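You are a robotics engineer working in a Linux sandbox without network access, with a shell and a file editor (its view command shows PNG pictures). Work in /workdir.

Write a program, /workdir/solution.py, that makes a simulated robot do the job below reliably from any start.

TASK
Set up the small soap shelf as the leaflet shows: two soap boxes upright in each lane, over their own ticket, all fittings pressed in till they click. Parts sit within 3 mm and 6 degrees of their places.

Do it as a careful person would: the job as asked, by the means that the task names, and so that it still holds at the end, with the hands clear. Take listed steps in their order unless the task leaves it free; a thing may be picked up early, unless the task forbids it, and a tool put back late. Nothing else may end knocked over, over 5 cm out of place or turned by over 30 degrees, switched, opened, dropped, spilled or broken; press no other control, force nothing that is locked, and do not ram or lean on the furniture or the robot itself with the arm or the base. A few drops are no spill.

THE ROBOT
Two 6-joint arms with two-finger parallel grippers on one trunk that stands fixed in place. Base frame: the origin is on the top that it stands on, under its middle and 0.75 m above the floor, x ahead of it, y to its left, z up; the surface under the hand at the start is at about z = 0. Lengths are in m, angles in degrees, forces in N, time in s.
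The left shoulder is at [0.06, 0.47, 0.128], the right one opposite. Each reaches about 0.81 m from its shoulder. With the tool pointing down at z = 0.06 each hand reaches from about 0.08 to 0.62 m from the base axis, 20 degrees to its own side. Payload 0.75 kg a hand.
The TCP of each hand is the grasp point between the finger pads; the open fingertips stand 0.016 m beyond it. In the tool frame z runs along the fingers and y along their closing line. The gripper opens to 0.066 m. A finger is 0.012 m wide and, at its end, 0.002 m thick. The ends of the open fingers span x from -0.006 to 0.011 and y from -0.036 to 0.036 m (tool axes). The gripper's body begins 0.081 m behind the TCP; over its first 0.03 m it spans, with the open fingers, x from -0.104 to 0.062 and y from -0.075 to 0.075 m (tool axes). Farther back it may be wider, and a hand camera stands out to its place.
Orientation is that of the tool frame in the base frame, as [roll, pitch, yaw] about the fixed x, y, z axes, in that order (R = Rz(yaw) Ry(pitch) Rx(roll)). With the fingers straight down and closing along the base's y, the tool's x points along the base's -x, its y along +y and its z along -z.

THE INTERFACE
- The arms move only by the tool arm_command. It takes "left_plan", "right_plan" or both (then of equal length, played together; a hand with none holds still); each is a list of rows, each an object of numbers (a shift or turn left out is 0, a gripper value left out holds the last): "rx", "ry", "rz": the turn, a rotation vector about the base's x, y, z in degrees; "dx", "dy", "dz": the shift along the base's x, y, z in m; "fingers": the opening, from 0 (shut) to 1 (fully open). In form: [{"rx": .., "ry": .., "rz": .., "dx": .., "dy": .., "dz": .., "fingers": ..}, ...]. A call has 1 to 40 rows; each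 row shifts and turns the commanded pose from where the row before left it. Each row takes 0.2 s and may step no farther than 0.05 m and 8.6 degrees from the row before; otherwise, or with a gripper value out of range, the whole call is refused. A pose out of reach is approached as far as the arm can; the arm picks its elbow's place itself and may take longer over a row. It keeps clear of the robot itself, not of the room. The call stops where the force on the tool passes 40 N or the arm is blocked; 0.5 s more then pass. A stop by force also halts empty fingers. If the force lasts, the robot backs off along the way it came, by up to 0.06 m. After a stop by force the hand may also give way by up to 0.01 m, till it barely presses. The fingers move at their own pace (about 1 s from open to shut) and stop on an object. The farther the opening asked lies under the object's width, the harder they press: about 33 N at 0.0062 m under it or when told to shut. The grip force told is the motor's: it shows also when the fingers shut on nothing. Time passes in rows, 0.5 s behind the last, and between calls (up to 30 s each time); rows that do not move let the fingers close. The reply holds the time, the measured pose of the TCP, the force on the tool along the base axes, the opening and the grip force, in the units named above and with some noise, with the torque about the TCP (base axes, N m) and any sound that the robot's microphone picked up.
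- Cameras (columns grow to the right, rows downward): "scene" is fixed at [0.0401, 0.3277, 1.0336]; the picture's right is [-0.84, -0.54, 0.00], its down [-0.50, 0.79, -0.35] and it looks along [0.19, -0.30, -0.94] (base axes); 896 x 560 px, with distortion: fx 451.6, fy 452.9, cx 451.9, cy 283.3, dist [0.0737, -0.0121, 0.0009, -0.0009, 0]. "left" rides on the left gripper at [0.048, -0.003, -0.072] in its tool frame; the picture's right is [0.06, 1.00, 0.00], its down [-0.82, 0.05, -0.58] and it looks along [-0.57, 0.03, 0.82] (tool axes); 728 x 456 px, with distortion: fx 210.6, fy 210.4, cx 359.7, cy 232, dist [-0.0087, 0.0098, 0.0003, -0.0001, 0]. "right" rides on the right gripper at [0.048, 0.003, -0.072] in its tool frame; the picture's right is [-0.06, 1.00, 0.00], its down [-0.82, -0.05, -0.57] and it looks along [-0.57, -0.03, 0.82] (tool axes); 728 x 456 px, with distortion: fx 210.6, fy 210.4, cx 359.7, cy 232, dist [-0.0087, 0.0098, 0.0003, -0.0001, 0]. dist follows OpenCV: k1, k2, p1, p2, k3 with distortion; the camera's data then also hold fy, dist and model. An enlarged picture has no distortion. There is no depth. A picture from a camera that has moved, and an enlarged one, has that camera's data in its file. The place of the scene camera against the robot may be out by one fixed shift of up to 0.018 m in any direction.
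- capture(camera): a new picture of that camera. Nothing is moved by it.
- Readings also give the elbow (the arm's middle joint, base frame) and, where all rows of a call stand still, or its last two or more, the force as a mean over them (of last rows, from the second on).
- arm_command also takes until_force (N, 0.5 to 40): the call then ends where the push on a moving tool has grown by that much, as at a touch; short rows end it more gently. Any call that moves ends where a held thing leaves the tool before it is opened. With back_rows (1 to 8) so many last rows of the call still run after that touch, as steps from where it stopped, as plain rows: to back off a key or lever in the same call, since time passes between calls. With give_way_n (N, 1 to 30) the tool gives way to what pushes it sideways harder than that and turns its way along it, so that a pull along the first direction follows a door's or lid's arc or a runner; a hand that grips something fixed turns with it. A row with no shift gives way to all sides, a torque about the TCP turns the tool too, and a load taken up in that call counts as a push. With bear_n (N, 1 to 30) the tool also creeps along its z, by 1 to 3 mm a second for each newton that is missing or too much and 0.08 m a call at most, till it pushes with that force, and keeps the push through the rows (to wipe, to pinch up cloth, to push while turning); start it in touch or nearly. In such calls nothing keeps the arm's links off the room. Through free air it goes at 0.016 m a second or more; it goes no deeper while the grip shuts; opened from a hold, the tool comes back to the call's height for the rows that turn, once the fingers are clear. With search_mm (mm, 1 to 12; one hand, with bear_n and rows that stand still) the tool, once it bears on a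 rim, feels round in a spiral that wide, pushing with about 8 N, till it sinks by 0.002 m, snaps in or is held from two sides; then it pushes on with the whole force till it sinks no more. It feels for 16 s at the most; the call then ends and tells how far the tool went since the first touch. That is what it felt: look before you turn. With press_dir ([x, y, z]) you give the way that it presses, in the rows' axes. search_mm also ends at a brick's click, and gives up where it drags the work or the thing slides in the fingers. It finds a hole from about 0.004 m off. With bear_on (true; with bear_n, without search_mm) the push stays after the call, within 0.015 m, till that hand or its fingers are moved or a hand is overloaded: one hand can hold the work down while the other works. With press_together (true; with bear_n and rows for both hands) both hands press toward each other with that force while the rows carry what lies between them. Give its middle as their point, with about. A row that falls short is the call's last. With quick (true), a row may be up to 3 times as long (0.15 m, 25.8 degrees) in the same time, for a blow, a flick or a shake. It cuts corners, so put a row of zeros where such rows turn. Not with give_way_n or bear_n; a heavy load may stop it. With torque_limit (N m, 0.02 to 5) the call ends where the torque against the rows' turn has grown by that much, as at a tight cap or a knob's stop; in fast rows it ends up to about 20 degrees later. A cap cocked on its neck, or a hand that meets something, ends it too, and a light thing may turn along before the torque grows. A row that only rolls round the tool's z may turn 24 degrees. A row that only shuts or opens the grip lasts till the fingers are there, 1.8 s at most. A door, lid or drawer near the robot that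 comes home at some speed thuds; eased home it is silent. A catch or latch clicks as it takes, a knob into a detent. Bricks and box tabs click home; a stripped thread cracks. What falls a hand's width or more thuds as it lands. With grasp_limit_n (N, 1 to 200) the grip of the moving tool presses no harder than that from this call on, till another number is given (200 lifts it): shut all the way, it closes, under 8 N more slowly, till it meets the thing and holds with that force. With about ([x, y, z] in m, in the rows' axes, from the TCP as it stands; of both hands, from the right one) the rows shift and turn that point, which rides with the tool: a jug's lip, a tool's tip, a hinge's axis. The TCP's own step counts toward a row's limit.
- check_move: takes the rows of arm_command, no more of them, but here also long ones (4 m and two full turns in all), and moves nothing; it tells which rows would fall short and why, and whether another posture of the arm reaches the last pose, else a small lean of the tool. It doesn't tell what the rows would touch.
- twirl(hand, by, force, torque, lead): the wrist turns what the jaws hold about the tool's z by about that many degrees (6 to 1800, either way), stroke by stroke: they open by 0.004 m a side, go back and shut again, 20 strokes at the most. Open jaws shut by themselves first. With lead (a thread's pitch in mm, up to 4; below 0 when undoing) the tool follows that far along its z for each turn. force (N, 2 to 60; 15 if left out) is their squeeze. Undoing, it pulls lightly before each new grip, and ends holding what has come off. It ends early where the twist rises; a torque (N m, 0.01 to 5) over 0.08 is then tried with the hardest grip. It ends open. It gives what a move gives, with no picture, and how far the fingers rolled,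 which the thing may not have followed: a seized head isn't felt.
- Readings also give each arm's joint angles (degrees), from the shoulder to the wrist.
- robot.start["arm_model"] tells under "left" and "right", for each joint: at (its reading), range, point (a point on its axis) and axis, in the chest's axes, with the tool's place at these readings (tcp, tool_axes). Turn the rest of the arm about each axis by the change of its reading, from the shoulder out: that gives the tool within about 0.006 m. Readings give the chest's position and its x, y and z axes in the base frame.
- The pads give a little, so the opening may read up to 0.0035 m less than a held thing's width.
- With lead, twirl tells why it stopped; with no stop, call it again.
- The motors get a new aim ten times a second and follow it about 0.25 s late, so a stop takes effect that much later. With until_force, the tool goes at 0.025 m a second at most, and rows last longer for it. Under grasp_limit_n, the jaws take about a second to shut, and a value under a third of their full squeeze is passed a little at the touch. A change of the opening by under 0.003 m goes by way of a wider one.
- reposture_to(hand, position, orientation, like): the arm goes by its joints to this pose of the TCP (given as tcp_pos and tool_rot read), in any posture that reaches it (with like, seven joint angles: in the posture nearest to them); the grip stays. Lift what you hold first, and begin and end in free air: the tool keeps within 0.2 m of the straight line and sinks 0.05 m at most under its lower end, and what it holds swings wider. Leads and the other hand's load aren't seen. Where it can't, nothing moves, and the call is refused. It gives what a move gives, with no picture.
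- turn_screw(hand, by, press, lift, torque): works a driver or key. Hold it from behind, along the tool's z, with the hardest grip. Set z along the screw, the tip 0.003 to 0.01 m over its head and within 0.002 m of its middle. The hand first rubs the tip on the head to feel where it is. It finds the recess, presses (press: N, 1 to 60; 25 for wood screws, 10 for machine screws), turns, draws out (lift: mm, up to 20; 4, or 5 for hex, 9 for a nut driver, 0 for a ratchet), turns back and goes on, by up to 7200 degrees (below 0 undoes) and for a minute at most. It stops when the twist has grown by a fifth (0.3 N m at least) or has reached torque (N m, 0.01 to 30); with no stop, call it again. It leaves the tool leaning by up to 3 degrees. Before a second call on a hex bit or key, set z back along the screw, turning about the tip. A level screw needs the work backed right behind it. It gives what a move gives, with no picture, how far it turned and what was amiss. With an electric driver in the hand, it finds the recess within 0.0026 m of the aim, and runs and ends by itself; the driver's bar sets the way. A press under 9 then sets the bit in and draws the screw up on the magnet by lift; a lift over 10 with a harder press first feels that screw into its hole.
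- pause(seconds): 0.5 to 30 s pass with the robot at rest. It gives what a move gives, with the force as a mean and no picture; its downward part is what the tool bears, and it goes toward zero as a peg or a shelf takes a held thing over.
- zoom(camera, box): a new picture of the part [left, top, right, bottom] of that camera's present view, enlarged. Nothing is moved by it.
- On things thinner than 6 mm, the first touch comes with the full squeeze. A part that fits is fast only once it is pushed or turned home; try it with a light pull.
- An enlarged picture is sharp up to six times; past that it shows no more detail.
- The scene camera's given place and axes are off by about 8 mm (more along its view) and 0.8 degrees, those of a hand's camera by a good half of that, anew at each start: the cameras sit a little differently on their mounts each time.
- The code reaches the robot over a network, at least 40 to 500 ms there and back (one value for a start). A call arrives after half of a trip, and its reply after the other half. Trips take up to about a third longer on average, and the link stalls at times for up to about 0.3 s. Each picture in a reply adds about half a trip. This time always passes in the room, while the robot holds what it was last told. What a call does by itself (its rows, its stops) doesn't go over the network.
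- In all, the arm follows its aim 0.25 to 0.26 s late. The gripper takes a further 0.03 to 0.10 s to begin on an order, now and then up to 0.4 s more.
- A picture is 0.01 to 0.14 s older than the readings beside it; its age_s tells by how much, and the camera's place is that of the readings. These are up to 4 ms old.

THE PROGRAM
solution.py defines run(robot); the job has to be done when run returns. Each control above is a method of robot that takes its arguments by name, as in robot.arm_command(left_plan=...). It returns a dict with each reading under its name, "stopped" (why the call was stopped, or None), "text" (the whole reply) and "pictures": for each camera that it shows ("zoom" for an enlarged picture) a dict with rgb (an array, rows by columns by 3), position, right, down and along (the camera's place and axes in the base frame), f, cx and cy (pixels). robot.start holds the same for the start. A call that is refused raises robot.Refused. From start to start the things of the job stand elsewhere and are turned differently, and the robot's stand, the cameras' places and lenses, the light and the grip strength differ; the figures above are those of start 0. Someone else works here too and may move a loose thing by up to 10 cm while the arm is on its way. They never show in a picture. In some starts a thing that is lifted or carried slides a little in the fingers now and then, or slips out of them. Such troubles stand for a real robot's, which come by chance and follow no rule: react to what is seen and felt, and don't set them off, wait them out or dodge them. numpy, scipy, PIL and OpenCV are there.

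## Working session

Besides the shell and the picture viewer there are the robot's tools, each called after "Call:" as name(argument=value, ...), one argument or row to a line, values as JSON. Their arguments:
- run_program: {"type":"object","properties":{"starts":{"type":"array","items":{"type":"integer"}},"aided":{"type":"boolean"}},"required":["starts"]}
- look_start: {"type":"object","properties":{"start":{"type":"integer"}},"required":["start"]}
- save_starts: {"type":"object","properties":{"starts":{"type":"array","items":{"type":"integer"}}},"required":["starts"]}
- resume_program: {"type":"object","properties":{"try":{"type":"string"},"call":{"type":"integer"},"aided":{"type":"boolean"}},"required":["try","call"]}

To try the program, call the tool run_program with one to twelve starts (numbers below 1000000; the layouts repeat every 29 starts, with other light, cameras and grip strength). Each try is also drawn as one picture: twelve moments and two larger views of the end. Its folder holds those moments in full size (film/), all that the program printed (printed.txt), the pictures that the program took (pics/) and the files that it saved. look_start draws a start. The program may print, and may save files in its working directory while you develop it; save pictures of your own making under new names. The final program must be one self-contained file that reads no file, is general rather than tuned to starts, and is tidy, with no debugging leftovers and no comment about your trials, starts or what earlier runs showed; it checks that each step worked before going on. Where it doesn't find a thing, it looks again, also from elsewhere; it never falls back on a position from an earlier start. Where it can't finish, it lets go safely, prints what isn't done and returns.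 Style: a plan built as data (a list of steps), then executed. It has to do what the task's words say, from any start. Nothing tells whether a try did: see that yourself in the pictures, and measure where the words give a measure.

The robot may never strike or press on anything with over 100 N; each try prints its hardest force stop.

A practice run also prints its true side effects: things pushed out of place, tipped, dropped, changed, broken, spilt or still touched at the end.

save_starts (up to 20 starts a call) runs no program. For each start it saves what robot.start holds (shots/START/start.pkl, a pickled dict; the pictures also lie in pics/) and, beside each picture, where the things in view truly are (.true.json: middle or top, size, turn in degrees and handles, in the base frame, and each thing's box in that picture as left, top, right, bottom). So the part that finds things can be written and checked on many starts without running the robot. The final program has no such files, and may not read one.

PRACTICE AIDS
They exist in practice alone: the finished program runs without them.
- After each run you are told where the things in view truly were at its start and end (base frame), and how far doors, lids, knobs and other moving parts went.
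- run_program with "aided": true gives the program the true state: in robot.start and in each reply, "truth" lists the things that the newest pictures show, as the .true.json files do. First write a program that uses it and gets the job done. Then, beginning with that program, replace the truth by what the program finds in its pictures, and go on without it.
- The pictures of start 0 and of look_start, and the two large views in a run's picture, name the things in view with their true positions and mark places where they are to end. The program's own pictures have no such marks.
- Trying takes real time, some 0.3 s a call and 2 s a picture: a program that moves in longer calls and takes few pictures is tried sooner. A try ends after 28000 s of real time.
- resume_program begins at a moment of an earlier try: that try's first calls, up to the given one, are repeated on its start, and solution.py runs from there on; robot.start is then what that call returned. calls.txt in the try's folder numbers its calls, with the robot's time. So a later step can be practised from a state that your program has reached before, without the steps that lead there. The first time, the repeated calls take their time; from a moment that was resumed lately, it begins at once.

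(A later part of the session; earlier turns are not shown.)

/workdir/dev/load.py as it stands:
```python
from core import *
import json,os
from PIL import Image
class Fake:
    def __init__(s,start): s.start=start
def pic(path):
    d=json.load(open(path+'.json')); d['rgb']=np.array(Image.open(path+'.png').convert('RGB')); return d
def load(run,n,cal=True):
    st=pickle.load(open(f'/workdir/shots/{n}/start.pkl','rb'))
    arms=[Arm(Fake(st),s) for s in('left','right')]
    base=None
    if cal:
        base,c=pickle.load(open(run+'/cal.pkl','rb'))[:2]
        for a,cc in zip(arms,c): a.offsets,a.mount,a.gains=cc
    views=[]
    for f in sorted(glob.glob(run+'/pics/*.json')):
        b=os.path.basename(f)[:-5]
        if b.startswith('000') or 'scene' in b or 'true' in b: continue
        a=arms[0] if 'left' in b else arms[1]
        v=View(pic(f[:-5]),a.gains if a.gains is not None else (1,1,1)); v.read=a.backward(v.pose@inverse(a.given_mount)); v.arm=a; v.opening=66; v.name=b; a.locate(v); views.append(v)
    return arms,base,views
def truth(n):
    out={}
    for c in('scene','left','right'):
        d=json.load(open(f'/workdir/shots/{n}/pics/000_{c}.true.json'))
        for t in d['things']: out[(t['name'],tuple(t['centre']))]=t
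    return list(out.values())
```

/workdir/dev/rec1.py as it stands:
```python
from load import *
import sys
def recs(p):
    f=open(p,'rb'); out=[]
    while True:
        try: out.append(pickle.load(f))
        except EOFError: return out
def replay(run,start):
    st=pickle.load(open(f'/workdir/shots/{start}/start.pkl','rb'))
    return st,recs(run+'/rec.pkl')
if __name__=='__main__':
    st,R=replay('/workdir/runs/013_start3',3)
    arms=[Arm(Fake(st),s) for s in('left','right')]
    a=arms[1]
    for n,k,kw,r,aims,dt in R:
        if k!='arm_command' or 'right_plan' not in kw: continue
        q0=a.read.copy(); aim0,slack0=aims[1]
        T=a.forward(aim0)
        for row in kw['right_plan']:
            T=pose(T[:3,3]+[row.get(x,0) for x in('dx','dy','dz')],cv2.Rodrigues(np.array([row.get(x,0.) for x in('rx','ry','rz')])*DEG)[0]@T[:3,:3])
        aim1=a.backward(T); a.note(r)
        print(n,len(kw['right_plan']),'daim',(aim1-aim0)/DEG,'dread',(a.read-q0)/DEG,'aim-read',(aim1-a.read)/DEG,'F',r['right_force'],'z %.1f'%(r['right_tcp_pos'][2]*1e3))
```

```bash
cd /workdir; cat src/i_job.py
```

```text
# ---------------------------------------------------------------- the work

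# Postures from which each hand looks over its half of the table: waist, radius, tilt and roll.
SWEEP = [(75, 0.38, 5, 0), (42, 0.42, 15, 0), (20, 0.41, 18, 0), (0, 0.40, 20, 0), (14, 0.45, 0, -90),
         (5, 0.38, 5, -90), (8, 0.28, 0, -90), (15, 0.36, 10, 0), (45, 0.31, 0, 0), (88, 0.31, 0, 0),
         (90, 0.32, 0, 165), (55, 0.33, 0, 165), (15, 0.35, 0, 165)]


@dataclass
class Load:
    arm: Arm
    thing: Thing
    grip: Grip
    pose: np.ndarray        # of the part in the tool's frame
    stop_over: list         # the place on the table that it is bound for, if any, with what that is worth
    tries: int = 0          # how often it has been offered to its place


class Job:
    def __init__(self, robot):
        self.arms = [Arm(robot, side) for side in ("left", "right")]
        for arm in self.arms:
            arm.gains = white_balance(robot.start["pictures"][arm.side]["rgb"])
        self.world = World()
        self.busy = self.arms[0]    # the arm that worked last
        self.focus = None           # where to look after some trouble
        self.attempt = []           # the tool's pose that is being tried, if any
        self.load = None
        self.retreat = None         # in a tight place: the pose to go back to, and how wide to open
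        self.done = []

    # getting about

    def travel(self, arm, tool, opening=None):
        """Rise, cross over and come down to a pose; the other arm makes room first."""
        for other in self.arms:
            if other is not arm:
                self.park(other)
        self.cross(arm, tool, opening)

    def cross(self, arm, tool, opening=None):
        load = self.load if self.load and self.load.arm is arm else None
        hand = (round(max(arm.opening, opening or 0)), *((load.thing, load.pose) if load else ()))
        up, down = (climb(self.world, arm, end, *hand) for end in (arm.tool, tool))
        if not (up and down):
            raise NoWay(f"no room for the {arm.side} arm above its work")
        arm.go(up[1:] + route(self.world, arm, up[-1], down[-1], *hand) + down[-2::-1], opening)

    def park(self, arm):
        if np.abs(arm.read - PARKED).max() > 8 * DEG:
            self.cross(arm, arm.forward(PARKED + arm.offsets))

    # looking

    def sweep(self):
        views = []
        for arm in self.arms:
            self.park(arm)
        for arm in self.arms:
            for waist, radius, tilt, roll in SWEEP:
                facing = rot_z(arm.sign * waist * DEG)
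                arm.go([arm.posture(pose(arm.shoulder * (1, 1, 0) + facing @ (radius, 0, 0.23),
                                         facing @ rot_y(-tilt * DEG) @ pointing_down(arm.sign * roll * DEG)))],
                       FULL_OPENING)
                views.append(arm.look())
            arm.go([PARKED])
        return views

    def survey(self):
        """Find the base, calibrate both arms by it, then measure all that stands on the table."""
        world, sightings = self.world, []
        for arm in self.arms:
            arm.go([PARKED])
        views = self.sweep()
        world.base = search_base(views)

        def sight(view):
            view.arm.locate(view)
            if (np.linalg.norm(view.pose[:3, 3] - world.base[:3, 3]) < 0.42
                    and len(outline_in(view, base_traces(SLOTS), world.base, ())[0]) > 300):
                known = sum(seen[0].arm is view.arm for seen in sightings)
                fit = locate_base(view, world.base, (36 if known < 4 else 20) * MM)
                if fit.support > 0.7:
                    sightings.append(sighting(view, fit))
                    world.base = calibrate(self.arms, world.base, sightings)

        for view in sorted(views, key=lambda view: np.linalg.norm(view.pose[:3, 3] - world.base[:3, 3])):
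            sight(view)
        for arm in self.arms:
            arm.looked = [view.read + arm.offsets for view, *_ in sightings if view.arm is arm]
            for view in self.look_at(arm, world.base[:3, 3], 6):
                views.append(view)
                sight(view)
            if sum(view.arm is arm for view, *_ in sightings) < 4:
                raise Trouble(f"the {arm.side} hand does not see the base well enough")
        for view in views:
            view.arm.locate(view)
        world.measure_room(views)
        world.things = list(find_things(views, world.fixed, []))
        world.measure_clutter(views)
        self.focus = world.base[:3, 3]

    def take_in(self, views):
        """Forget the loose things that these pictures show to be gone, and add the new ones."""
        world = self.world

        def borne_out(thing, unseen):
            others = [other for other in world.things if other is not thing]
            return agreement(nearest_views(views, thing.middle), thing, others, unseen)

        world.things = [thing for thing in world.things if thing.fitted or borne_out(thing, 1.0) > 0.6]
        world.carve(views)
        for new in find_changes(views, world.fixed, world.things):
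            alike = [thing for thing in world.things if thing.kind is new.kind]
            world.add(new)
            if len(alike) >= new.kind.count:
                world.things.remove(min((thing for thing in alike + [new] if not thing.fitted),
                                        key=lambda thing: borne_out(thing, 0.7)))
        DEV.world(self, views)

    def look_at(self, arm, point, count):
        """Take pictures of a point from some sides that the hand has not seen it from."""
        for q in vantages(self.world, arm, point * (1, 1, 0), count, arm.looked[-12:]):
            arm.looked.append(q)
            try:
                self.travel(arm, arm.forward(q), FULL_OPENING)
            except NoWay:
                continue
            yield arm.look()

    def look_around(self, point):
        """Take in what stands round a point, and look farther while a part is missing."""
        views = []
        for arms, count in (([self.busy], 4), (self.arms, 5), ([], 0)):
            for arm in arms:
                views += self.look_at(arm, point, count)
            if not arms:
                views += self.sweep()
            self.take_in(views)
            if not wanting(self.world.things):
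                return

    def refit(self, view, thing):
        """Fit a thing that rests on something, near where it is thought to be."""
        traces, hiders = thing.kind.traces, self.world.near(thing.middle, thing)
        rise, tilt = (0.6, 0.7) if thing.upright else (2, 3)
        fits = []
        for turn in (0,) if thing.kind.two_faced or not thing.upright else (0, np.pi):
            guess = thing.pose @ flat(0, 0, turn)
            for reach, swing, step in ((21, 12, 3), (6, 3, 1.5)):
                guess = slide_to_edges([view], traces, guess, hiders, reach * MM, swing * DEG, step * MM)
            prior = spread(np.array((8, 8, rise)) * MM, np.array((tilt, tilt, 8)) * DEG, guess[:3, :3])
            fits.append(fit_edges([view], traces, guess, prior, hiders))
        return max(fits, key=lambda fit: fit.support * (fit.count > 20))

    def measure_load(self, view):
        """See how the part sits between the fingers: as it was gripped, unless it clearly has slid."""
        load = self.load
        hiders = self.world.near(view.tool[:3, 3], load.thing, 0.3)

        def fit_from(held, slide, turn):
            prior = spread(np.array((slide, 0.7, slide)) * MM, np.array((1.5, turn, 1.5)) * DEG, held[:3, :3],
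                           apply(inverse(held), TIPS))
            return fit_edges([view], load.thing.kind.traces, view.tool @ held, prior, hiders)

        def merit(fit):
            return fit.count * (1.7 - 0.7 / max(fit.support, 0.01))

        fit = fit_from(load.pose, 0.9, 2)
        if fit.support < 0.7:
            down = unit(view.tool[2, :3] * (-1, 0, -1)) * MM
            slid = max((fit_from(pose(TIPS + down * far, rot_y(turn * DEG)) @ pose(-TIPS) @ load.pose, 2, 4)
                        for far, turn in itertools.product((0, 4.5, 9, -5), (0, -8, 8))), key=merit)
            if merit(slid) > merit(fit) + 0.25 * slid.count and slid.support > min(0.8, fit.support + 0.3):
                fit = slid
        DEV.held(view, load, fit)
        load.pose = inverse(view.tool) @ fit.pose
        load.thing.pose = fit.pose

    def measure_base(self, view):
        """The base's pose as this picture has it, by the empty slots and the fittings."""
        base = self.world.base
        empty = [step.place[:2] + step.slot for step in PLAN if step.slot and step not in self.done]
        near = self.world.near(base[:3, 3], reach=0.25)
        traces = [outline_in(view, base_traces(empty), base, near)]
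        for thing in near:
            if thing.fitted and thing.kind not in BOXES.values():
                point, out, colours = outline_in(view, thing.kind.traces, thing.pose,
                                                 [other for other in near if other is not thing])
                on_base = inverse(base) @ thing.pose
                traces.append((apply(on_base, point), out @ on_base[:3, :3].T, colours))
        prior = spread(0.8 * MM, 0.3 * DEG, about=apply(inverse(base), view.pose[:3, 3]))
        fit = fit_edges([view], lambda eye: traces, base, prior, reaches=(2, 1.2, 0.8))
        DEV.base(view, self, traces, fit)
        return fit.pose if fit.support > 0.45 and fit.count > 30 else base

    # handling

    def follow(self, arm, tool, within=2.2 * MM):
        """Move carefully to a pose near things, and make sure that nothing was in the way."""
        for _ in range(4):
            arm.go(arm.line(tool), pace=0.015)
            DEV.moved(arm, tool)
            miss = apply(arm.tool, TIPS) - apply(tool, TIPS)
            if np.linalg.norm(miss[:2]) < within and abs(miss[2]) < within + 0.8 * MM:
                return
        if np.linalg.norm(miss) > 5 * MM:
            raise Trouble("something is in the way of the hand")

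    def pick(self, move):
        arm, thing, grip = move.arm, move.thing, move.hold.grip
        self.busy, self.focus = arm, thing.middle
        self.travel(arm, move.take[0], FULL_OPENING)
        view = arm.look()
        fit = self.refit(view, thing)
        DEV.seen(view, self, thing, fit)
        shift, turn = apart(thing.pose, fit.pose)
        change, thing.pose = fit.pose @ inverse(thing.pose), fit.pose
        if fit.support < 0.55 or shift > 12 * MM or turn > 12 * DEG:
            if fit.support < 0.7:
                self.world.things.remove(thing)
            raise Trouble(f"the {thing.kind.name} is not where it was")
        hover, tool = change @ move.take[0], change @ move.take[-1]
        self.attempt = [tool]
        arm.go(arm.line(hover), move.opening, pace=0.02)
        self.retreat, up = (hover, move.opening), unit((move.take[1] - move.take[2])[:3, 3])
        for height, within in ((24, 3), (9, 2.5), (0, 1.8)):
            self.follow(arm, shifted(tool, up * height * MM), within * MM)
        arm.set_fingers(0)
        DEV.gripped(arm, grip)
        if not grip.least < arm.opening < grip.width + 1.5 + (move.opening - grip.opening) * 0.6:
            raise Trouble(f"the fingers did not close on the {thing.kind.name}")
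        held = inverse(arm.tool) @ tool @ inverse(move.hold.tool)
        held[1, 3] -= apply(held, np.array(grip.tips) * MM)[1]
        self.load = Load(arm, thing, grip, held, [] if move.step else [(move.way[-1], -2)])
        self.back_off(arm)
        self.attempt = []

    def back_off(self, arm):
        """Leave a tight place the way that the hand came in."""
        if self.retreat:
            (tool, _), self.retreat = self.retreat, None
            first = shifted(arm.tool, (tool[:3, 3] - arm.tool[:3, 3]) * (0, 0, 0.45))
            arm.go(arm.line(first, tool), pace=0.012)

    def put(self, way, step):
        """Set the load down along a way: on the shelf, or without a step on the table."""
        load = self.load
        arm, thing = load.arm, load.thing
        load.tries += 1
        self.travel(arm, way[0] @ inverse(load.pose))
        view, planned = arm.look(), load.pose
        self.measure_load(view)
        shift, turn = apart(planned @ pose(thing.kind.shape.middle), load.pose @ pose(thing.kind.shape.middle))
        if shift > 5 * MM or turn > 5 * DEG:
            raise Trouble(f"the {thing.kind.name} has slid in the fingers")
        change = self.measure_base(view) @ inverse(self.world.base) if step else np.eye(4)
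        tools = [change @ stop @ inverse(load.pose) for stop in way]
        opening = step.opening(load.grip) if step else load.grip.opening
        self.retreat, self.attempt = (tools[0], opening), tools[-1:]
        for tool in tools[1:-1]:
            self.follow(arm, tool, (1.3 if step else 3) * MM)
        if step and step.slot:
            self.press(arm, tools[-1])
        else:
            self.lower(arm, tools[-1], (5 if step else 12) * MM)
        arm.release(opening)
        DEV.moved(arm, tools[-1], 'released')
        self.load, self.retreat, thing.pose, self.focus = None, None, way[-1], way[-1][:3, 3]
        hold = Hold(load.grip, inverse(load.pose))
        up = thing.pose[:3, 2] if step else np.array([0, 0, 1.0])
        entry = within_reach(arm, shifted(thing.pose, up * rise(thing.kind, thing.pose, hold)), hold.tool)
        arm.go(arm.line(shifted(arm.tool, (way[1] - way[-1])[:3, 3]), entry @ hold.tool), pace=0.012)
        if step:
            self.confirm(arm, thing, step)
        self.attempt = []

    def lower(self, arm, tool, within):
        """Bring a part down until it stands."""
        arm.go(arm.line(raised(tool, -MM)), pace=0.008, touching=True)
        DEV.moved(arm, tool)
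        for _ in range(3):
            height = arm.tool[2, 3]
            arm.push(2.2)
            DEV.moved(arm, tool)
            if height - MM < arm.tool[2, 3] < tool[2, 3] + 2.5 * MM:
                break
        if apart(arm.tool, tool)[0] > within:
            raise Trouble(f"the {self.load.thing.kind.name} does not come down as it should")
        arm.relax(1.0)
        DEV.moved(arm, tool)

    def press(self, arm, tool):
        """Push a fitting home until it clicks."""
        name, arm.clicks = self.load.thing.kind.name, []
        arm.go(arm.line(tool), pace=0.008, touching=True)
        DEV.moved(arm, tool)
        for _ in range(7):
            miss = apply(arm.tool, TIPS) - apply(tool, TIPS)
            if arm.clicked or arm.force[2] > 25:
                break
            if miss[2] > 5 * MM and (np.linalg.norm(miss[:2]) > 2.4 * MM or arm.force[2] > 14):
                raise Trouble(f"the {name} has met the rim of its slot")
            arm.push(4.5)
            DEV.moved(arm, tool)
        if not arm.clicked:
            raise Trouble(f"the {name} does not click")
        arm.relax(2.5)
        DEV.moved(arm, tool)

    def confirm(self, arm, thing, step):
        """A fitting must not have popped out again; a box must be seen to stand in its place."""
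        thing.pose = self.world.base @ step.seat
        if step.slot and not arm.clicked:
            raise Trouble(f"the {thing.kind.name} has popped out again")
        if not step.slot:
            arm.set_fingers(FULL_OPENING)
            view, others = arm.look(), self.world.near(thing.middle, thing)
            seen = max(agreement([view], Thing(thing.kind, thing.pose @ flat(0, back * MM)), others)
                       for back in (0, 3, 6))
            DEV.check(view, self, thing, seen)
            if seen < 0.55:
                raise Trouble(f"the {thing.kind.name} does not stand in its place")
        thing.fitted = True
        self.done.append(step)

    def get_clear(self):
        """Stop pushing, notice a lost load, and leave any tight place."""
        arm = self.busy
        arm.relax()
        if self.load and arm.opening < self.load.grip.least:
            self.world.things.remove(self.load.thing)
            self.load, self.focus = None, apply(arm.tool, TIPS)
        if not self.load:
            arm.set_fingers(self.retreat[1] if self.retreat else FULL_OPENING)
        self.back_off(arm)

    def recover(self):
        self.get_clear()
        if not self.load:
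            self.look_around(self.focus)

    def advance(self, step):
        """Make one move towards a step."""
        load = self.load
        if load:
            goes_on = load.thing.kind is step.kind and not load.stop_over and load.tries < 4
            self.put(*ways_on(self.world, load, step if goes_on else None))
        else:
            self.focus = min((thing.middle for thing in self.world.loose if thing.kind is step.kind),
                             key=lambda middle: np.linalg.norm(middle - self.focus), default=self.focus)
            move = step is PLAN[0] and early_move(self.world, self.arms)
            move = move or next_move(self.world, self.arms, step)
            DEV.move(self, step, move)
            self.pick(move)
            self.put(move.way, move.step)

    def carry_out(self, step):
        troubles, shaken = 0, False
        for _ in range(20):
            try:
                if shaken:
                    self.recover()
                shaken = False
                self.advance(step)
            except Trouble as trouble:
                print(f"At {step}: {trouble}.")
                DEV.trouble(self, trouble)
                self.world.mishaps += self.attempt
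                self.attempt, troubles, shaken = [], troubles + 1, True
            if step in self.done:
                return
            if troubles > 9:
                break
        raise Trouble(f"{step} could not be placed")

    def inspect(self):
        """Look the shelf over; a step whose part is not seen in its place is not done."""
        views = list(self.look_at(self.busy, self.world.base[:3, 3], 3))
        for step in PLAN:
            *others, part = sorted(self.world.things, key=lambda thing: -np.linalg.norm(
                (self.world.base @ step.seat - thing.pose)[:3, 3]))
            DEV.log('  inspect', step, round(agreement(views, part, others, 1.0), 2))
            if agreement(views, part, others, 1.0) < 0.4:
                self.done.remove(step)

    def let_go(self):
        """Set down what is still held, and bring both hands clear."""
        for _ in range(3):
            try:
                self.get_clear()
                if self.load:
                    self.put(*ways_on(self.world, self.load, None))
                for arm in self.arms:
                    self.park(arm)
                return
            except Trouble as trouble:
                print(f"While letting go: {trouble}.")


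def run(robot):
    job = Job(robot)
    try:
        job.survey()
        for step in PLAN:
            job.carry_out(step)
        job.inspect()
    except (Trouble, robot.Refused) as trouble:
        print(f"Giving up: {trouble}.")
    job.let_go()
    for step in PLAN:
        if step not in job.done:
            print(f"Not done: {step}.")
    print(f"{len(job.done)} of {len(PLAN)} parts are in place.")
```

```bash
cd /workdir; cat src/g_world.py src/h_plan.py
```

```text
# ---------------------------------------------------------------- what stands on the table

CELL = 5 * MM
CELL_X, CELL_Y, CELL_Z = (np.arange(*span, CELL) for span in ((-0.06, 0.86), (-0.7, 0.86), (0, 0.15)))
CELLS = np.stack(np.meshgrid(CELL_X, CELL_Y, [0.0], indexing="ij"), -1)[:, :, 0]
STAND = Shape(
    [prism(arc((0, 0), 55, 0, 315, 8), (0, 60), 2), block((-200, 32), both(32), (0, 600))]
    + [solid for y in both(SHOULDER[1] / MM) for solid in (
        prism(arc((SHOULDER[0] / MM, y), 108, 22.5, 337.5, 8), (0, 22), 2),
        prism(arc((SHOULDER[0] / MM, y), 96, 22.5, 337.5, 8), (0, 160), 2))], spacing=12 * MM)


def room(back, left, foot, span):
    """The two walls, and the leaflet that leans back from its foot (mm)."""
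    return Shape([block((back, back + 100), (-900, left), (0, 700)),
                  block((-300, back), (left, left + 100), (0, 700)),
                  prism([(foot, 0), (foot + 140, 265), (back, 265), (back, 0)], span, 1)], spacing=12 * MM)


def table_counts(views, points):
    """In how many pictures the table shows at each point, or behind it."""
    counts = np.zeros(points.shape[:-1], int)
    for view in views:
        pixels = view.project(points)
        near = np.linalg.norm(points - view.pose[:3, 3], axis=-1) < 0.7
        counts += near & view.sees(pixels) & pick_pixels(~grown(~view.mask("table"), 1), pixels)
    return counts


def bare_cells(views):
    return cv2.morphologyEx(np.uint8(table_counts(views, CELLS) > 0), cv2.MORPH_OPEN, np.ones((3, 3))) > 0


class World:
    """The room, the base and the parts, as far as they are known."""

    def __init__(self):
        self.room = room(630, 585, 440, (-300, 350))        # the space that is safe until it is seen
        self.base, self.things = None, []
        self.clutter = np.zeros((0, 3))
        self.mishaps = []                                   # the tool's poses at which a move has failed

    @property
    def fixed(self):
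        base = [] if self.base is None else [(BASE, self.base)]
        return [(self.room, np.eye(4)), (STAND, np.eye(4))] + base

    @property
    def loose(self):
        return [thing for thing in self.things if not thing.fitted]

    def near(self, point, besides=None, reach=0.2):
        return [thing for thing in self.things
                if thing is not besides and np.linalg.norm(thing.middle - point) < reach]

    def add(self, thing):
        """Take in a part that is found late, and so was taken for clutter."""
        self.things.append(thing)
        self.clutter = self.clutter[thing.kind.shape.distance(apply(inverse(thing.pose), self.clutter)) > 0.03]

    def having(self, things):
        other = copy.copy(self)
        other.things = things
        return other

    def at_turn_of(self, kind):
        """The last step for a kind of part, and the world as it will be by then."""
        index = max(k for k, step in enumerate(PLAN) if step.kind is kind)
        left = [thing for thing in self.loose if any(step.kind is thing.kind for step in PLAN[index:])]
        return PLAN[index], self.having(
            left + [Thing(step.kind, self.base @ step.seat, True) for step in PLAN[:index]])

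    def measure_room(self, views):
        """The walls and the leaflet stand where the bare table ends."""
        bare = bare_cells(views)
        left = np.median(np.where(bare, CELL_Y, 0).max(1)[(CELL_X > 0.25) & (CELL_X < 0.6)])
        ends = np.where(bare, CELL_X[:, None], 0).max(0)
        within = (CELL_Y > -0.45) & (CELL_Y < left - 0.05)
        back = np.percentile(ends[within], 75)
        short = np.r_[0, within & (ends < back - 0.1), 0]
        runs = np.flatnonzero(np.diff(short)).reshape(-1, 2)
        first, last = max(runs, key=lambda run: run[1] - run[0], default=(0, 1))
        self.room = room(back / MM, left / MM, np.percentile(ends[first:last], 70) / MM,
                         CELL_Y[[first, last]] / MM)

    def measure_clutter(self, views):
        """Whatever else hides the table is in the way too."""
        bodies = self.fixed + [thing.body for thing in self.things]
        hidden = np.zeros(CELLS.shape[:2], int)
        for view in views:
            pixels = view.project(CELLS)
            hidden += view.sees(pixels) & ~pick_pixels(grown(view.paint(bodies), 3), pixels)
        spots = CELLS[cv2.morphologyEx(np.uint8((hidden > 1) & ~bare_cells(views)), cv2.MORPH_OPEN,
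                                       np.ones((2, 2))) > 0]
        for shape, placed in bodies:
            spots = spots[shape.distance(apply(inverse(placed), spots + (0, 0, CELL))) > 0.02]
        self.clutter = (spots[:, None] + CELL_Z[:, None] * (0, 0, 1)).reshape(-1, 3)
        self.carve(views)

    def carve(self, views):
        """There is no clutter where a view of the table passes, and none that floats."""
        points = self.clutter[table_counts(views, self.clutter) == 0]
        cells = tuple(np.rint((points - CELLS[0, 0]) / CELL).astype(int).T)
        filled = np.zeros((len(CELL_X), len(CELL_Y), len(CELL_Z)), bool)
        filled[cells] = True
        heaps = label(filled, np.ones((3, 3, 3)))[0]
        self.clutter = points[np.isin(heaps[cells], heaps[..., 0])]

    def clearance(self, body, ignore=None, table=True):
        """How much room a placed shape has beyond the margin that each neighbour calls for."""
        shape, placed = body
        margins = zip(self.fixed, (10 * MM, 8 * MM, 1 * MM))
        margins = [*margins, *((thing.body, (1 if thing.fitted else 4) * MM)
                               for thing in self.things if thing is not ignore)]
        least = min(gap(body, other) - margin for other, margin in margins)
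        if table:
            least = min(least, apply(placed, shape.corners)[:, 2].min() - 2 * MM)
        near = self.clutter[(np.abs(self.clutter - placed[:3, 3]) < 0.2).all(1)]
        return min(least, shape.nearest(apply(inverse(placed), near), 0.03) - 6 * MM)

    def arm_clearance(self, arm, q, opening, ignore=None, held=None):
        """The same for an arm, whose gripper must also keep off its links.

        With held, the part that is ignored is in the hand, at that pose in the tool's frame."""
        tool, (elbow, corner) = arm.forward(q), arm.elbow(q)
        wrist = tool[:3, 3] - tool[:3, 2] * HAND
        links = np.vstack([np.linspace(arm.shoulder, elbow, 10),
                           np.linspace(elbow, wrist + unit(elbow - wrist) * 0.105, 8)])
        hand = gripper(opening)
        bodies = [(hand, tool)] + ([] if held is None else [(ignore.kind.shape, tool @ held)])
        return min(*(self.clearance(body, ignore) for body in bodies),
                   self.room.nearest(np.r_[links, [corner]], 0.1) - 0.045,
                   hand.nearest(apply(inverse(tool), links), 0.1) - 0.025)
# ---------------------------------------------------------------- choosing how to move a part

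CARRY = 0.12                # height of the fingertips, and of what they hold, on the way
TILTS = np.r_[-90:-20:10, -20:20:5, 20:91:10]
ASIDE = np.array([(0, 0)] + [spot for far in (8, 16, 28, 42) for spot in arc((0, 0), far, 0, 315, 8)]) * MM


@dataclass(frozen=True, eq=False)
class Hold:
    grip: Grip
    tool: np.ndarray        # the tool's pose in the part's frame
    cost: float = 0.0
    leeway: float = 0.0     # how much of the margins it may use up


@dataclass
class Move:
    arm: Arm
    thing: Thing
    hold: Hold
    take: list              # the tool's poses from above the part down to it
    opening: float          # of the fingers on that way
    way: list               # the part's poses from above its goal down to it
    step: Step = None       # what it completes; none for a stop on the table


@functools.lru_cache(None)
def holds(kind):
    """All the ways to hold a part with nothing but the pads touching it."""
    found = []
    for grip, sign, tilt in itertools.product(kind.grips, (1, -1), TILTS):
        closing = np.eye(3)[grip.axis] * sign
        axes = np.c_[np.cross(closing, grip.along), closing, grip.along] @ rot_y(tilt * DEG)
        tool = pose(np.array(grip.tips) * MM - axes @ TIPS, axes)
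        shut, opened = (gap((gripper(opening), tool), (kind.shape, np.eye(4)), 5 * MM)
                        for opening in (grip.width + 4, grip.width + 10))
        if shut > 0.9 * MM:
            found.append(Hold(grip, tool, grip.cost + 2 * (1 - opened / (5 * MM)) ** 2))
    return found


def suits(hold, rest):
    """Whether a hold comes from above, and clear of the table, when the part lies like this."""
    tool = rest @ hold.tool
    return tool[2, 2] < -0.55 and apply(tool, gripper(hold.grip.opening).corners)[:, 2].min() > 2 * MM


@functools.lru_cache(None)
def stages(kind):
    """The ways to lie from which a part can be stood up: each with the number of moves that this
    takes, and the holds for the first of them."""
    found, left = [(kind.shape.rests[0], 0, [])], kind.shape.rests[1:]
    for moves in (1, 2):
        useful = [hold for hold in holds(kind) if any(suits(hold, rest) for rest, *_ in found)]
        for rest in left:
            if onward := [hold for hold in useful if suits(hold, rest)]:
                found.append((rest, moves, onward))
        left = [rest for rest in left if not any(rest is stage[0] for stage in found)]
    return found


def way_down(kind, placed):
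    """The poses of a part on its way down to the table."""
    top = np.ptp(apply(placed, kind.shape.corners)[:, 2])
    return [raised(placed, height) for height in (max(top - 8 * MM, 40 * MM), 20 * MM, 8 * MM, 0)]


def rise(kind, placed, hold):
    """How far the fingers must rise from a hold to be well above the part."""
    top = apply(placed, kind.shape.corners)[:, 2].max()
    return max(top + 18 * MM - apply(placed @ hold.tool, TIPS)[2], 45 * MM)


def rising(kind, placed, hold, up=(0, 0, 1)):
    return [shifted(placed, np.multiply(up, far)) for far in (rise(kind, placed, hold) / up[2], 20 * MM, 0)]


def strain(arm, tool, fine=True):
    """How awkward a pose is for an arm; infinite out of reach. A stretched arm is poor at fine work."""
    slant = math.degrees(math.acos(min(-tool[2, 2], 1)))
    if slant > 62:
        return np.inf
    q = arm.backward(tool)
    spare = arm.spare(q) / DEG
    if spare < 1.5:
        return np.inf
    return ((slant / 32) ** 2 + max(1 - spare / 14, 0) ** 2 * 2 + (q[5] / np.pi) ** 2 * 0.3
            + fine * (max(62 - q[2] / DEG, 0) / 14) ** 2)


def within_reach(arm, placed, tool):
    """A part's pose, leant towards the shoulder if the arm that holds it needs that."""
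    across = np.cross((0, 0, 1), unit((arm.shoulder - placed[:3, 3]) * (1, 1, 0)))
    for lean in (0, 4, 8, 12):
        leant = pose(placed[:3, 3], cv2.Rodrigues(across * lean * DEG)[0] @ placed[:3, :3])
        if arm.backward(leant @ tool)[2] > LOWEST[2] + 12 * DEG:
            break
    return leant


def squeeze(world, arm, tools, opening, ignore, leeway):
    """How cramped some poses are; infinite where one of them touches."""
    least = 8 * MM
    for tool in tools:
        least = min(least, world.arm_clearance(arm, arm.backward(tool), opening, ignore))
        if least < -leeway:
            return np.inf
    return (1 - least / (8 * MM)) ** 2 * 2


def climb(world, arm, tool, opening, thing=None, held=None):
    """Postures from a pose up to carrying height, as steep as reach and room allow; none if it is shut in."""
    lowest = apply(tool, TIPS)[2] if held is None else apply(tool @ held, thing.kind.shape.corners)[:, 2].min()
    path, height = [arm.backward(tool)], max(CARRY - lowest, 0)
    needed = min(world.arm_clearance(arm, path[0], opening, thing, held), 0) - 0.1 * MM
    count = int(np.ceil(height / (25 * MM)))
    for _ in range(count):
        for aside in ASIDE:
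            higher = shifted(tool, (*aside, height / count))
            q = arm.backward(higher)
            if arm.spare(q) > DEG and world.arm_clearance(arm, q, opening, thing, held) > needed:
                break
        else:
            return None
        path, tool = path + [q], higher
    return path


class Option:
    """A hold at one end of a move. Whether it has room is worked out only when asked."""

    def __init__(self, world, arm, thing, hold, way, opening, extra=0.0):
        self.world, self.arm, self.thing, self.hold = world, arm, thing, hold
        self.way, self.opening = way, opening
        tool = way[-1] @ hold.tool
        self.strain = strain(arm, tool)
        if self.strain < np.inf:
            self.way = [within_reach(arm, way[0], hold.tool), *way[1:]]
            self.strain = max(self.strain, *(strain(arm, stop @ hold.tool, False) for stop in self.way[:2]))
            self.strain += hold.cost / 2 + extra + 1.5 * sum(
                np.less(apart(tool, mishap), (25 * MM, 14 * DEG)).all() for mishap in world.mishaps)

    def cost(self):
        tools = [stop @ self.hold.tool for stop in self.way[::-1]]
        cost = self.strain + squeeze(self.world, self.arm, tools, self.opening, self.thing, self.hold.leeway)
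        free = cost < np.inf and climb(self.world, self.arm, tools[-1], self.opening, self.thing,
                                       inverse(self.hold.tool))
        return cost if free else np.inf


def take_options(world, arms, thing, placed):
    """Ways to take a part; where they are poor, also with the fingers leaning, which tip it a little."""
    options, top = [], apply(placed, thing.kind.shape.corners)[:, 2].max()
    for leans in ((0,), (-8, 8), (-16, 16)):
        for arm, hold, lean in itertools.product(arms, holds(thing.kind), leans):
            grip = hold.grip
            tips, axis = np.array(grip.tips) * MM, np.cross(placed[2, :3], np.eye(3)[grip.axis])
            tipped = placed @ pose(tips) @ from_twist(np.r_[0, 0, 0, axis * lean * DEG]) @ pose(-tips)
            opening = grip.opening + 2 * round((top - apply(placed, tips)[2]) / MM * abs(lean) * DEG)
            up = unit((0, 0, 1) - placed[:3, grip.axis] * placed[2, grip.axis])
            if (tipped @ hold.tool)[2, 2] < -0.4 and up[2] > 0.6 and opening <= FULL_OPENING:
                options.append(Option(world, arm, thing, hold, rising(thing.kind, tipped, hold, up), opening,
                                      abs(lean) / 6))
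        options = [option for option in options if option.strain < np.inf]
        if cheapest([[option] for option in options], 2.5)[1]:
            break
    return options


def seat_options(world, arms, thing, step, choice):
    turns = [np.eye(4)] + [flat(0, 0, np.pi)] * thing.kind.two_faced
    options = (Option(world, arm, thing, hold, [world.base @ step.seat @ stop @ turn for stop in step.way],
                      step.opening(hold.grip))
               for arm in arms for hold in choice for turn in turns)
    return [option for option in options if option.strain < np.inf]


def pairs(takes, puts):
    """The moves that use one arm and one hold at both ends."""
    by_hold = {}
    for put in puts:
        by_hold.setdefault((put.arm, put.hold), []).append(put)
    return [(take, put) for take in takes for put in by_hold.get((take.arm, take.hold), ())]


def cheapest(chains, limit=np.inf):
    """The chain of options that costs least, with its cost."""
    best = (limit, None)
    for bound, chain in sorted(((sum(o.strain for o in chain), chain) for chain in chains),
                               key=lambda item: item[0]):
        if bound >= best[0]:
            break
        for option in chain:
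            bound += option.cost - option.strain
            if bound >= best[0]:
                break
        else:
            best = (bound, chain)
    return best


def free_places(world, thing):
    """Where on the table a thing could stand, each with how crowded it is there."""
    spots = np.array(list(itertools.product(np.arange(0.14, 0.6, 0.04), np.arange(-0.38, 0.4, 0.04), [0])))
    room = np.full(len(spots), 0.09)
    for shape, placed in world.fixed + [other.body for other in world.things if other is not thing]:
        room = np.minimum(room, shape.distance(apply(inverse(placed), spots + (0, 0, CELL))))
    return [(flat(x, y, yaw * DEG), (0.09 - free) * 20)
            for (x, y, _), free in zip(spots, room) if free > 0.03 for yaw in range(0, 360, 30)]


def best_of(options, count, limit):
    chosen = []
    for option in sorted(options, key=lambda option: option.strain):
        if len(chosen) < count and option.strain < limit and option.cost < limit:
            chosen.append(option)
    return chosen


def stop_over(world, later, thing, takes, rest, onward, limit, keep_off):
    """The cheapest move to the table after which one of the onward holds can take the part later on."""
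    ranked = []
    for spot, crowding in free_places(world, thing) if takes and onward else ():
        if keep_off is None or np.linalg.norm(spot[:3, 3] - keep_off) > 0.17:
            placed = spot @ rest
            first = min(take.cost + strain(take.arm, placed @ take.hold.tool) for take in takes)
            if first < limit:
                second = min(cost + strain(arm, placed @ hold.tool) for arm, hold, cost in onward)
                ranked.append((crowding + first + second, crowding, placed))
    best = (limit, None)
    for rank, (bound, crowding, placed) in enumerate(sorted(ranked, key=lambda item: item[0])[:600]):
        if bound >= best[0] - 0.3 or (best[1] and rank > 60):
            break
        if world.clearance((thing.kind.shape, raised(placed, MM)), thing, table=False) < 12 * MM:
            continue
        down = way_down(thing.kind, placed)
        first, chain = cheapest(pairs(takes, [
            Option(world, take.arm, thing, take.hold, down, take.hold.grip.opening, crowding)
            for take in takes]), best[0])
        if chain:
            second, goes_on = cheapest(
                ([Option(later, arm, thing, hold, rising(thing.kind, placed, hold), hold.grip.opening, cost)]
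                 for arm, hold, cost in onward), best[0] - first)
            if goes_on:
                best = (first + second, as_move(*chain))
    return best


def relay(world, later, arms, thing, step, limit, keep_off=None):
    """The cheapest move to a stop on the table from which a part can later go to its place.

    A fallen part that cannot be stood up at once is turned part of the way."""
    takes, best = take_options(world, arms, thing, thing.pose), (limit, None)
    for rest, moves, choice in stages(thing.kind)[:1 if thing.upright else None]:
        if moves:
            onward = [(arm, hold, 5 * moves) for arm in arms for hold in choice]
        else:
            onward = [(arm, put.hold, put.cost) for arm in arms for put in best_of(
                seat_options(later, [arm], thing, step, holds(thing.kind)), 5, limit)]
        fitting = best_of([take for take in takes if suits(take.hold, rest)], 14, limit)
        best = min(best, stop_over(world, later, thing, fitting, rest, onward, best[0], keep_off),
                   key=lambda found: found[0])
    return best


def as_move(take, put, step=None):
    return Move(take.arm, take.thing, take.hold, [stop @ take.hold.tool for stop in take.way],
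                take.opening, put.way, step)


def easiest_take(world, arms, thing):
    return cheapest([option] for option in take_options(world, arms, thing, thing.pose))[0]


def fetching(world, arms, thing, limit, keep_off=None):
    """A move that brings a part to where it is easy to take when its turn comes."""
    step, later = world.at_turn_of(thing.kind)
    return relay(world, later, arms, thing, step, limit, keep_off)[1]


def early_move(world, arms):
    """A move for a part that the shelf would hem in before its turn, if there is one."""
    for thing in world.loose:
        then = easiest_take(world.at_turn_of(thing.kind)[1], arms, thing)
        if then > 4 and then > easiest_take(world, arms, thing) + 2:
            move = fetching(world, arms, thing, 20)
            if move:
                return move


def next_move(world, arms, step):
    """The best move towards a step: straight to its place, to a stop on the table, or making room."""
    parts = [thing for thing in world.loose if thing.kind is step.kind]
    parts = [thing for thing in parts if gap(thing.body, (BASE, world.base)) < 3 * MM
             or thing.middle[2] > 0.055 or not thing.upright] or parts
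    cost, chain = cheapest([pair for thing in parts if thing.upright for pair in pairs(
        take_options(world, arms, thing, thing.pose), seat_options(world, arms, thing, step, holds(step.kind)))])
    move = chain and as_move(*chain, step)
    for thing in parts:
        if cost > 4:
            longer, first = relay(world, world, arms, thing, step, min(cost - 2, 20))
            if first:
                cost, move = longer + 2, first
    for thing in parts:
        for other in sorted(world.loose, key=lambda other: np.linalg.norm(other.middle - thing.middle))[1:5]:
            if not move and easiest_take(
                    world.having([t for t in world.things if t is not other]), arms, thing) < np.inf:
                move = fetching(world, arms, other, 20, thing.middle)
    if not move:
        raise Trouble(f"no {step.kind.name} can be brought to its place")
    return move


def ways_on(world, load, step):
    """The way for a part that is in the hand already: to a step's place, or else to the table."""
    arm, thing = load.arm, load.thing
    hold = Hold(load.grip, inverse(load.pose), leeway=1.5 * MM)
    if step:
        _, chain = cheapest([option] for option in seat_options(world, [arm], thing, step, [hold]))
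        if chain:
            return chain[0].way, step
    places = [(spot @ rest, crowding + 5 * moves) for rest, moves, _ in stages(thing.kind) if suits(hold, rest)
              for spot, crowding in free_places(world, thing)]
    _, chain = cheapest(
        [Option(world, arm, thing, hold, way_down(thing.kind, placed), load.grip.opening, cost)]
        for placed, cost in places + load.stop_over
        if world.clearance((thing.kind.shape, raised(placed, MM)), thing, table=False) > 12 * MM)
    if not chain:
        raise Trouble(f"there is no room to set the {thing.kind.name} down")
    return chain[0].way, None


def route(world, arm, start, goal, opening, thing=None, held=None):
    """Postures that lead from one to another clear of everything, as directly as can be."""
    def room(path):
        least = 0.02
        for a, b in zip(path, path[1:]):
            for q in np.linspace(a, b, int(np.abs((b - a) * (2, 2, 2, 1, 1, 0.5)).max() / (6 * DEG)) + 2)[1:-1]:
                least = min(least, world.arm_clearance(arm, q, opening, thing, held))
        return least

    def drawn_in(q):
        return np.r_[q[0], PARKED[1:5], q[5]]

    middle = (start + goal) / 2
    paths = [[start, goal], [start, arm.backward(raised(arm.forward(middle), 0.04)), goal],
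             [start, middle - (12 * DEG, 0, 0, 0, 0, 0), goal],
             [start, drawn_in(middle), goal], [start, drawn_in(start), drawn_in(goal), goal]]
    rooms = []
    for path in paths:
        rooms.append(room(path) if min(map(arm.spare, path[1:-1]), default=1) > 0 else -1)
        if rooms[-1] > 8 * MM:
            break
    if max(rooms) < min(world.arm_clearance(arm, start, opening, thing, held), 0) - 4 * MM:
        raise NoWay(f"no free way for the {arm.side} arm")
    return paths[int(np.argmax(rooms))][1:]


def vantages(world, arm, target, count, besides=()):
    """Some postures, unlike each other and those besides, from which the camera sees a point."""
    found = []
    for yaw, tilt, lean, side, far in itertools.product(
            range(0, 360, 24), (-30, -15, 0, 20), (-15, 0, 15), (-0.6, 0, 0.6), (0.24, 0.3)):
        axes = pointing_down(yaw * DEG, tilt * DEG, lean * DEG)
        tool = pose(target - axes @ apply(arm.mount, unit(np.array([side, -0.55, 1])) * far), axes)
        if tool[2, 3] > CARRY + 0.03 and arm.spare(q := arm.backward(tool)) > 5 * DEG:
            found.append(q)
    chosen = []
    while found and len(chosen) < count:
        others = np.array([*besides, *chosen] or [PARKED])
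        unlike = np.linalg.norm((np.array(found)[:, None] - others) * (2, 2, 2, 2, 2, 0.6), axis=2).min(1)
        q = found.pop(int(unlike.argmax()))
        if world.arm_clearance(arm, q, FULL_OPENING) > 15 * MM:
            chosen.append(q)
    return sorted(chosen, key=lambda q: q[5])
```

```bash
cd /workdir; cat dev/devtools.py dev/build.py dev/ed.py; ls dev | tr '\n' ' '; cat dev/w.py
```

```text
from load import *
import core,time
KIND={k.name:k for k in KINDS}
def tw(a,b): return to_twist(inverse(a)@b)/[MM,MM,MM,DEG,DEG,DEG]
def f1(a): return '['+' '.join('%.1f'%x for x in a)+']'
def slant(T): return round(np.degrees(np.arccos(min(1,-T[2,2]))))
class Dev:
    job=None; n=0; f=None; frame=np.eye(4); truth=None; tbase=None
    def true(s,thing,p):
        if not s.truth: return ''
        T=s.truth['things'] if isinstance(s.truth,dict) else s.truth
        for t in T:
            if 'base' in t['name']: s.tbase=flat(*t['centre'][:2],t['yaw']*DEG)
        if s.tbase is None: return ''
        p=s.tbase@inverse(s.job.world.base)@p; m=apply(p,thing.kind.shape.middle)
        T=[t for t in T if thing.kind.name.split()[-1] in t['name']]
        if not T: return ' | no truth'
        t=min(T,key=lambda t:np.linalg.norm(m-t['centre']))
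        if np.linalg.norm(m-t['centre'])>.04: return ' | far'
        return f" | true-mine {f1((t['centre']-m)@p[:3,:3]/MM)} yaw {((t['yaw']-yaw_of(p)/DEG+90)%(180 if thing.kind.two_faced else 360)-90):.1f} tilt {t['tilt']} vs {np.degrees(np.arccos(min(1,p[2,2]))):.1f}"
    def log(s,*a):
        if s.f is None: s.f=open('log.txt','w')
        print(*a,file=s.f,flush=True)
    def save(s,tag,img): cv2.imwrite(f'v{s.n:02d}{tag}.jpg',img[:,:,::-1])
    def move(s,job,step,m):
        s.n+=1; s.job=job; s.frame=job.world.base
        s.log(f'#{s.n} call {s.calls()} t={m.arm.reply["t"]:.0f} {step} {m.arm.side} {"final" if m.step else "RELAY to "+f1(m.way[-1][:3,3]/MM)} from {f1(m.thing.middle/MM)} tips {m.hold.grip.tips} slant {slant(m.thing.pose@m.hold.tool)}/{slant(m.way[-1]@m.hold.tool)}')
        s.dump(job)
        for t in job.world.things: t.logged=1
    def calls(s): return getattr(s.job.arms[0].robot,'n','?')
    def dump(s,job):
        w=job.world
        pickle.dump(dict(base=w.base,arms=[(a.offsets,a.mount,a.gains,a.aim) for a in job.arms],things=[(t.kind.name,t.pose,t.fitted) for t in w.things],room=[x.corners for x in w.room.solids],clutter=w.clutter.astype('f4'),done=[PLAN.index(d) for d in job.done]),open(f'state{s.calls()}.pkl','wb'))
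    def seen(s,view,job,thing,fit):
        s.log(f'  seen {fit.support:.2f} {fit.count} {f1(tw(thing.pose,fit.pose))}'+s.true(thing,fit.pose)); s.save('a',draw(view,thing.kind.traces,fit.pose,job.world.near(thing.middle,thing)))
    def held(s,view,load,fit):
        pickle.dump(dict(side=load.arm.side,kind=load.thing.kind.name,pose=load.pose,tool=view.tool,cam=view.pose,opening=view.opening,gains=load.arm.gains,truth=s.truth,base=s.job.world.base,grip=(load.grip.axis,load.grip.tips),rgb=cv2.imencode('.png',np.uint8(np.clip(view.rgb,0,255)))[1],focal=view.focal,centre=view.centre,empty=np.packbits(view.empty)),open(f'held{s.calls()}.pkl','wb'))
        s.log(f'  held {fit.support:.2f} {fit.count} {f1(tw(view.tool@load.pose,fit.pose))} open {load.arm.opening:.1f}'+s.true(load.thing,fit.pose)); s.img=draw(view,load.thing.kind.traces,fit.pose); s.save('b',s.img)
    def base(s,view,job,traces,fit):
        at=np.eye(4); at[:3,3]=apply(inverse(job.world.base),view.tool[:3,3])*(1,1,0)
        s.log(f'  base {fit.support:.2f} {fit.count} {f1(tw(job.world.base@at,fit.pose@at))}'); s.save('b',draw(view,lambda eye:traces,fit.pose,(),img=s.img,col=(255,0,255)))
    def moved(s,arm,tool,heard=''):
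        R=s.frame[:3,:3]; s.log(f'    at {f1((apply(arm.tool,TIPS)-apply(tool,TIPS))@R/MM)} {f1(turn_between(tool,arm.tool)@R/DEG)} F {f1(arm.force@R)} {heard.strip()}')
    def world(s,job,views):
        s.log('  world: wanting',[k.name for k in wanting(job.world.things)],[(t.kind.name,f1(t.middle/MM),'up' if t.upright else 'LYING') for t in job.world.things if not t.fitted and getattr(t,'logged',0)==0 or not t.upright])
        for t in job.world.things: t.logged=1
    def trouble(s,job,t):
        s.log(f'  TROUBLE at call {s.calls()}: {t}; open {job.busy.opening:.1f} tips {f1(apply(job.busy.tool,TIPS)/MM)}')
        if getattr(s,'stop',0): raise SystemExit
    def gripped(s,arm,grip): s.log(f'  gripped {arm.opening:.1f} of {grip.width} F {arm.reply[arm.side+"_grip_force"]}')
    def check(s,view,job,thing,seen):
        s.log(f'  check {seen:.2f}'+s.true(thing,thing.pose)); s.save('c',draw(view,thing.kind.traces,thing.pose,job.world.near(thing.middle,thing)))
DEV=core.DEV=Dev()
class Counted:
    def __init__(s,robot,n=0): s.r=robot; s.n=n; s.start=robot.start; s.Refused=robot.Refused; s.rec=open('rec.pkl','wb')
    def __getattr__(s,k):
        def call(**kw):
            s.n+=1; t0=time.time(); r=getattr(s.r,k)(**kw)
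            pickle.dump((s.n,k,kw,{a:b for a,b in r.items() if a not in('pictures','text')},[(a.aim,) for a in DEV.job.arms] if DEV.job else 0,time.time()-t0),s.rec); s.rec.flush()
            if r.get('truth'): DEV.truth=r['truth']
            if 'heard' in r['text'] or r['stopped']: DEV.log('    >> call',s.n,k,(r['stopped'] or '')[:90],r['text'].partition('heard')[2].strip().split('\n')[0])
            return r
        return call
def restore(robot,path,n):
    d=pickle.load(open(path,'rb')); robot.start.setdefault('pictures',{})
    for side in('left','right'): robot.start['pictures'].setdefault(side,{'rgb':np.zeros((4,4,3),'u1')})
    job=Job(Counted(robot,n)); w=job.world; w.base=d['base']
    for a,c in zip(job.arms,d['arms']):
        a.offsets,a.mount,a.gains=c[:3]
        if len(c)>3 and abs(c[3]-a.aim).max()<2*DEG: a.aim=c[3]
        elif n: print('aim differs',a.side,(c[3]-a.aim)/DEG)
    w.things=[Thing(KIND[k],p,f) for k,p,f in d['things']]; w.room=Shape([Solid(c/MM) for c in d['room']],12*MM); w.clutter=d['clutter']; job.focus=w.base[:3,3]; job.done=[PLAN[i] for i in d['done']]
    DEV.job=job
    return job
Dev.tumbled=lambda s,t,sc:sc>.62 and s.log('    tumbled',t.kind.name,f1(t.middle/MM),f1(t.pose[2,:3]),round(sc,2))
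import glob,re
head=open('/workdir/src/0_head.txt').read()
src=head+'\n\n'.join(open(f).read() for f in sorted(glob.glob('/workdir/src/[a-z]_*.py')))
src=''.join(l for l in src.splitlines(True) if not l.strip().startswith('DEV.'))
assert 'DEV' not in src
compile(src,'solution.py','exec'); open('/workdir/final.py','w').write(src)
print(len(src.splitlines()),'lines; longest',max(map(len,src.splitlines())))
def sub(f,a,b):
    f='/workdir/'+f; s=open(f).read(); assert s.count(a)==1,(f,a,s.count(a)); open(f,'w').write(s.replace(a,b))
def cut(f,a,b,new):
    f='/workdir/'+f; s=open(f).read(); assert s.count(a)==1,(a,s.count(a)); i=s.index(a); j=s.index(b,i+1) if b else len(s); open(f,'w').write(s[:i]+new+s[j:])
__pycache__ armfit.py armgrav.py basefit.pkl basefit.py basefit2.py build.py core.py devtools.py drops.py ed.py exp.py fin.py kin.py kit.py kit2.py lagfit.py lagfit2.py load.py lst.py m.png m10.png m11.png m2.png mm.py mont.py n.png partfit.py rec1.py rec2.py rec3.py rec4.py rec5.py seen.pkl shapefit.py survey0.py t1.py t10.py t11.py t12.py t14.py t15.py t16.py t17.py t18.py t19.py t2.py t20.py t21.py t22.py t23.py t24.py t25.py t26.py t27.py t28.py t29.py t3.py t30.py t31.py t32.py t33.py t34.py t35.py t36.py t37.py t38.py t39.py t4.py t40.py t41.py t42.py t43.py t44.py t45.py t46.py t47.py t48.py t49.py t5.py t50.py t51.py t52.py t53.py t54.py t55.py t6.py t7.py t8.py t9.py w.py whole.py from rec1 import *
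from devtools import *
def state(path,start):
    st=pickle.load(open(f'/workdir/shots/{start}/start.pkl','rb'))
    class F: 
        Refused=Exception
        def __init__(s): s.start=st
    import os; cwd=os.getcwd(); os.chdir('/tmp'); job=restore(F(),os.path.join(cwd,path),0); os.chdir(cwd); return job
def why(W,arm,q,op,ign=None):
    tool=arm.forward(q); o=[]
    for nm,shape in(('fingers',fingers(op)),*((f'body{i}',Shape([b],5*MM)) for i,b in enumerate(BODY))):
      for (n,b),m in zip(list(zip(('room','stand','base'),W.fixed))+[(t.kind.name,t.body) for t in W.things if t is not ign],[10,8,1]+[1 if t.fitted else 4 for t in W.things if t is not ign]):
        g=gap((shape,tool),b)
        if g<(m+2)*MM: o.append((nm,n,round(g/MM)))
    elbow,corner=arm.elbow(q); wrist = tool[:3, 3] - tool[:3, 2] * HAND
    l1=np.linspace(arm.shoulder, elbow, 10); l2=np.linspace(elbow, wrist + unit(elbow - wrist) * 0.105, 8)
    for n,g in(('upper',gripper(op).nearest(apply(inverse(tool),l1),.1)-.025),('fore',gripper(op).nearest(apply(inverse(tool),l2),.1)-.025),('elbow',W.room.nearest(np.r_[l1,l2,[corner]],.1)-.045),('clutter',gripper(op).nearest(apply(inverse(tool),W.clutter),.1)-.006),('table',apply(tool,gripper(op).corners)[:,2].min()-.002)):
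        if g<.002: o.append((n,round(g/MM)))
    return o
def explain(W,opts,k=8):
    for o in sorted(opts,key=lambda o:o.strain)[:k]: print('  ',o.arm.side,o.hold.grip.tips,round(o.strain,1),round(o.cost,1),slant(o.way[-1]@o.hold.tool),[why(W,o.arm,o.arm.backward(w@o.hold.tool),o.opening,o.thing) for w in (o.way[-1],o.way[0])])
def pic_of(run):
    """call number -> picture number"""
    caps=[r[0] for r in recs(run+'/rec.pkl') if r[1]=='capture']
    nums=sorted({int(os.path.basename(f).split('_')[0]) for f in glob.glob(run+'/pics/*.png')}-{0})
    return dict(zip(caps,nums[-len(caps):]))
def cmap(W,box=(.2,.8,-.75,-.2),s=1500):
    "top view of the clutter's heights: x up, y left"
    x0,x1,y0,y1=box; img=np.zeros((int((x1-x0)*s),int((y1-y0)*s),3),'u1'); P=lambda p:(int((y1-p[1])*s),int((x1-p[0])*s))
    for c in W.clutter[np.argsort(W.clutter[:,2])]:
        a=np.array(P(c)); cv2.rectangle(img,a-3,a+3,cv2.applyColorMap(np.uint8([[c[2]/.15*255]]),cv2.COLORMAP_JET)[0,0].tolist(),-1)
    for o in W.things: cv2.polylines(img,[cv2.convexHull(np.int32([P(p) for p in apply(o.pose,o.kind.shape.corners)]))],True,(255,255,255),1)
    for k in np.arange(0,.9,.1):
        cv2.putText(img,'%.1f'%k,(2,P((k,0))[1]),0,.4,(255,255,255)); cv2.putText(img,'%.1f'%-k,(P((0,-k))[0],12),0,.4,(255,255,255))
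    return img
```

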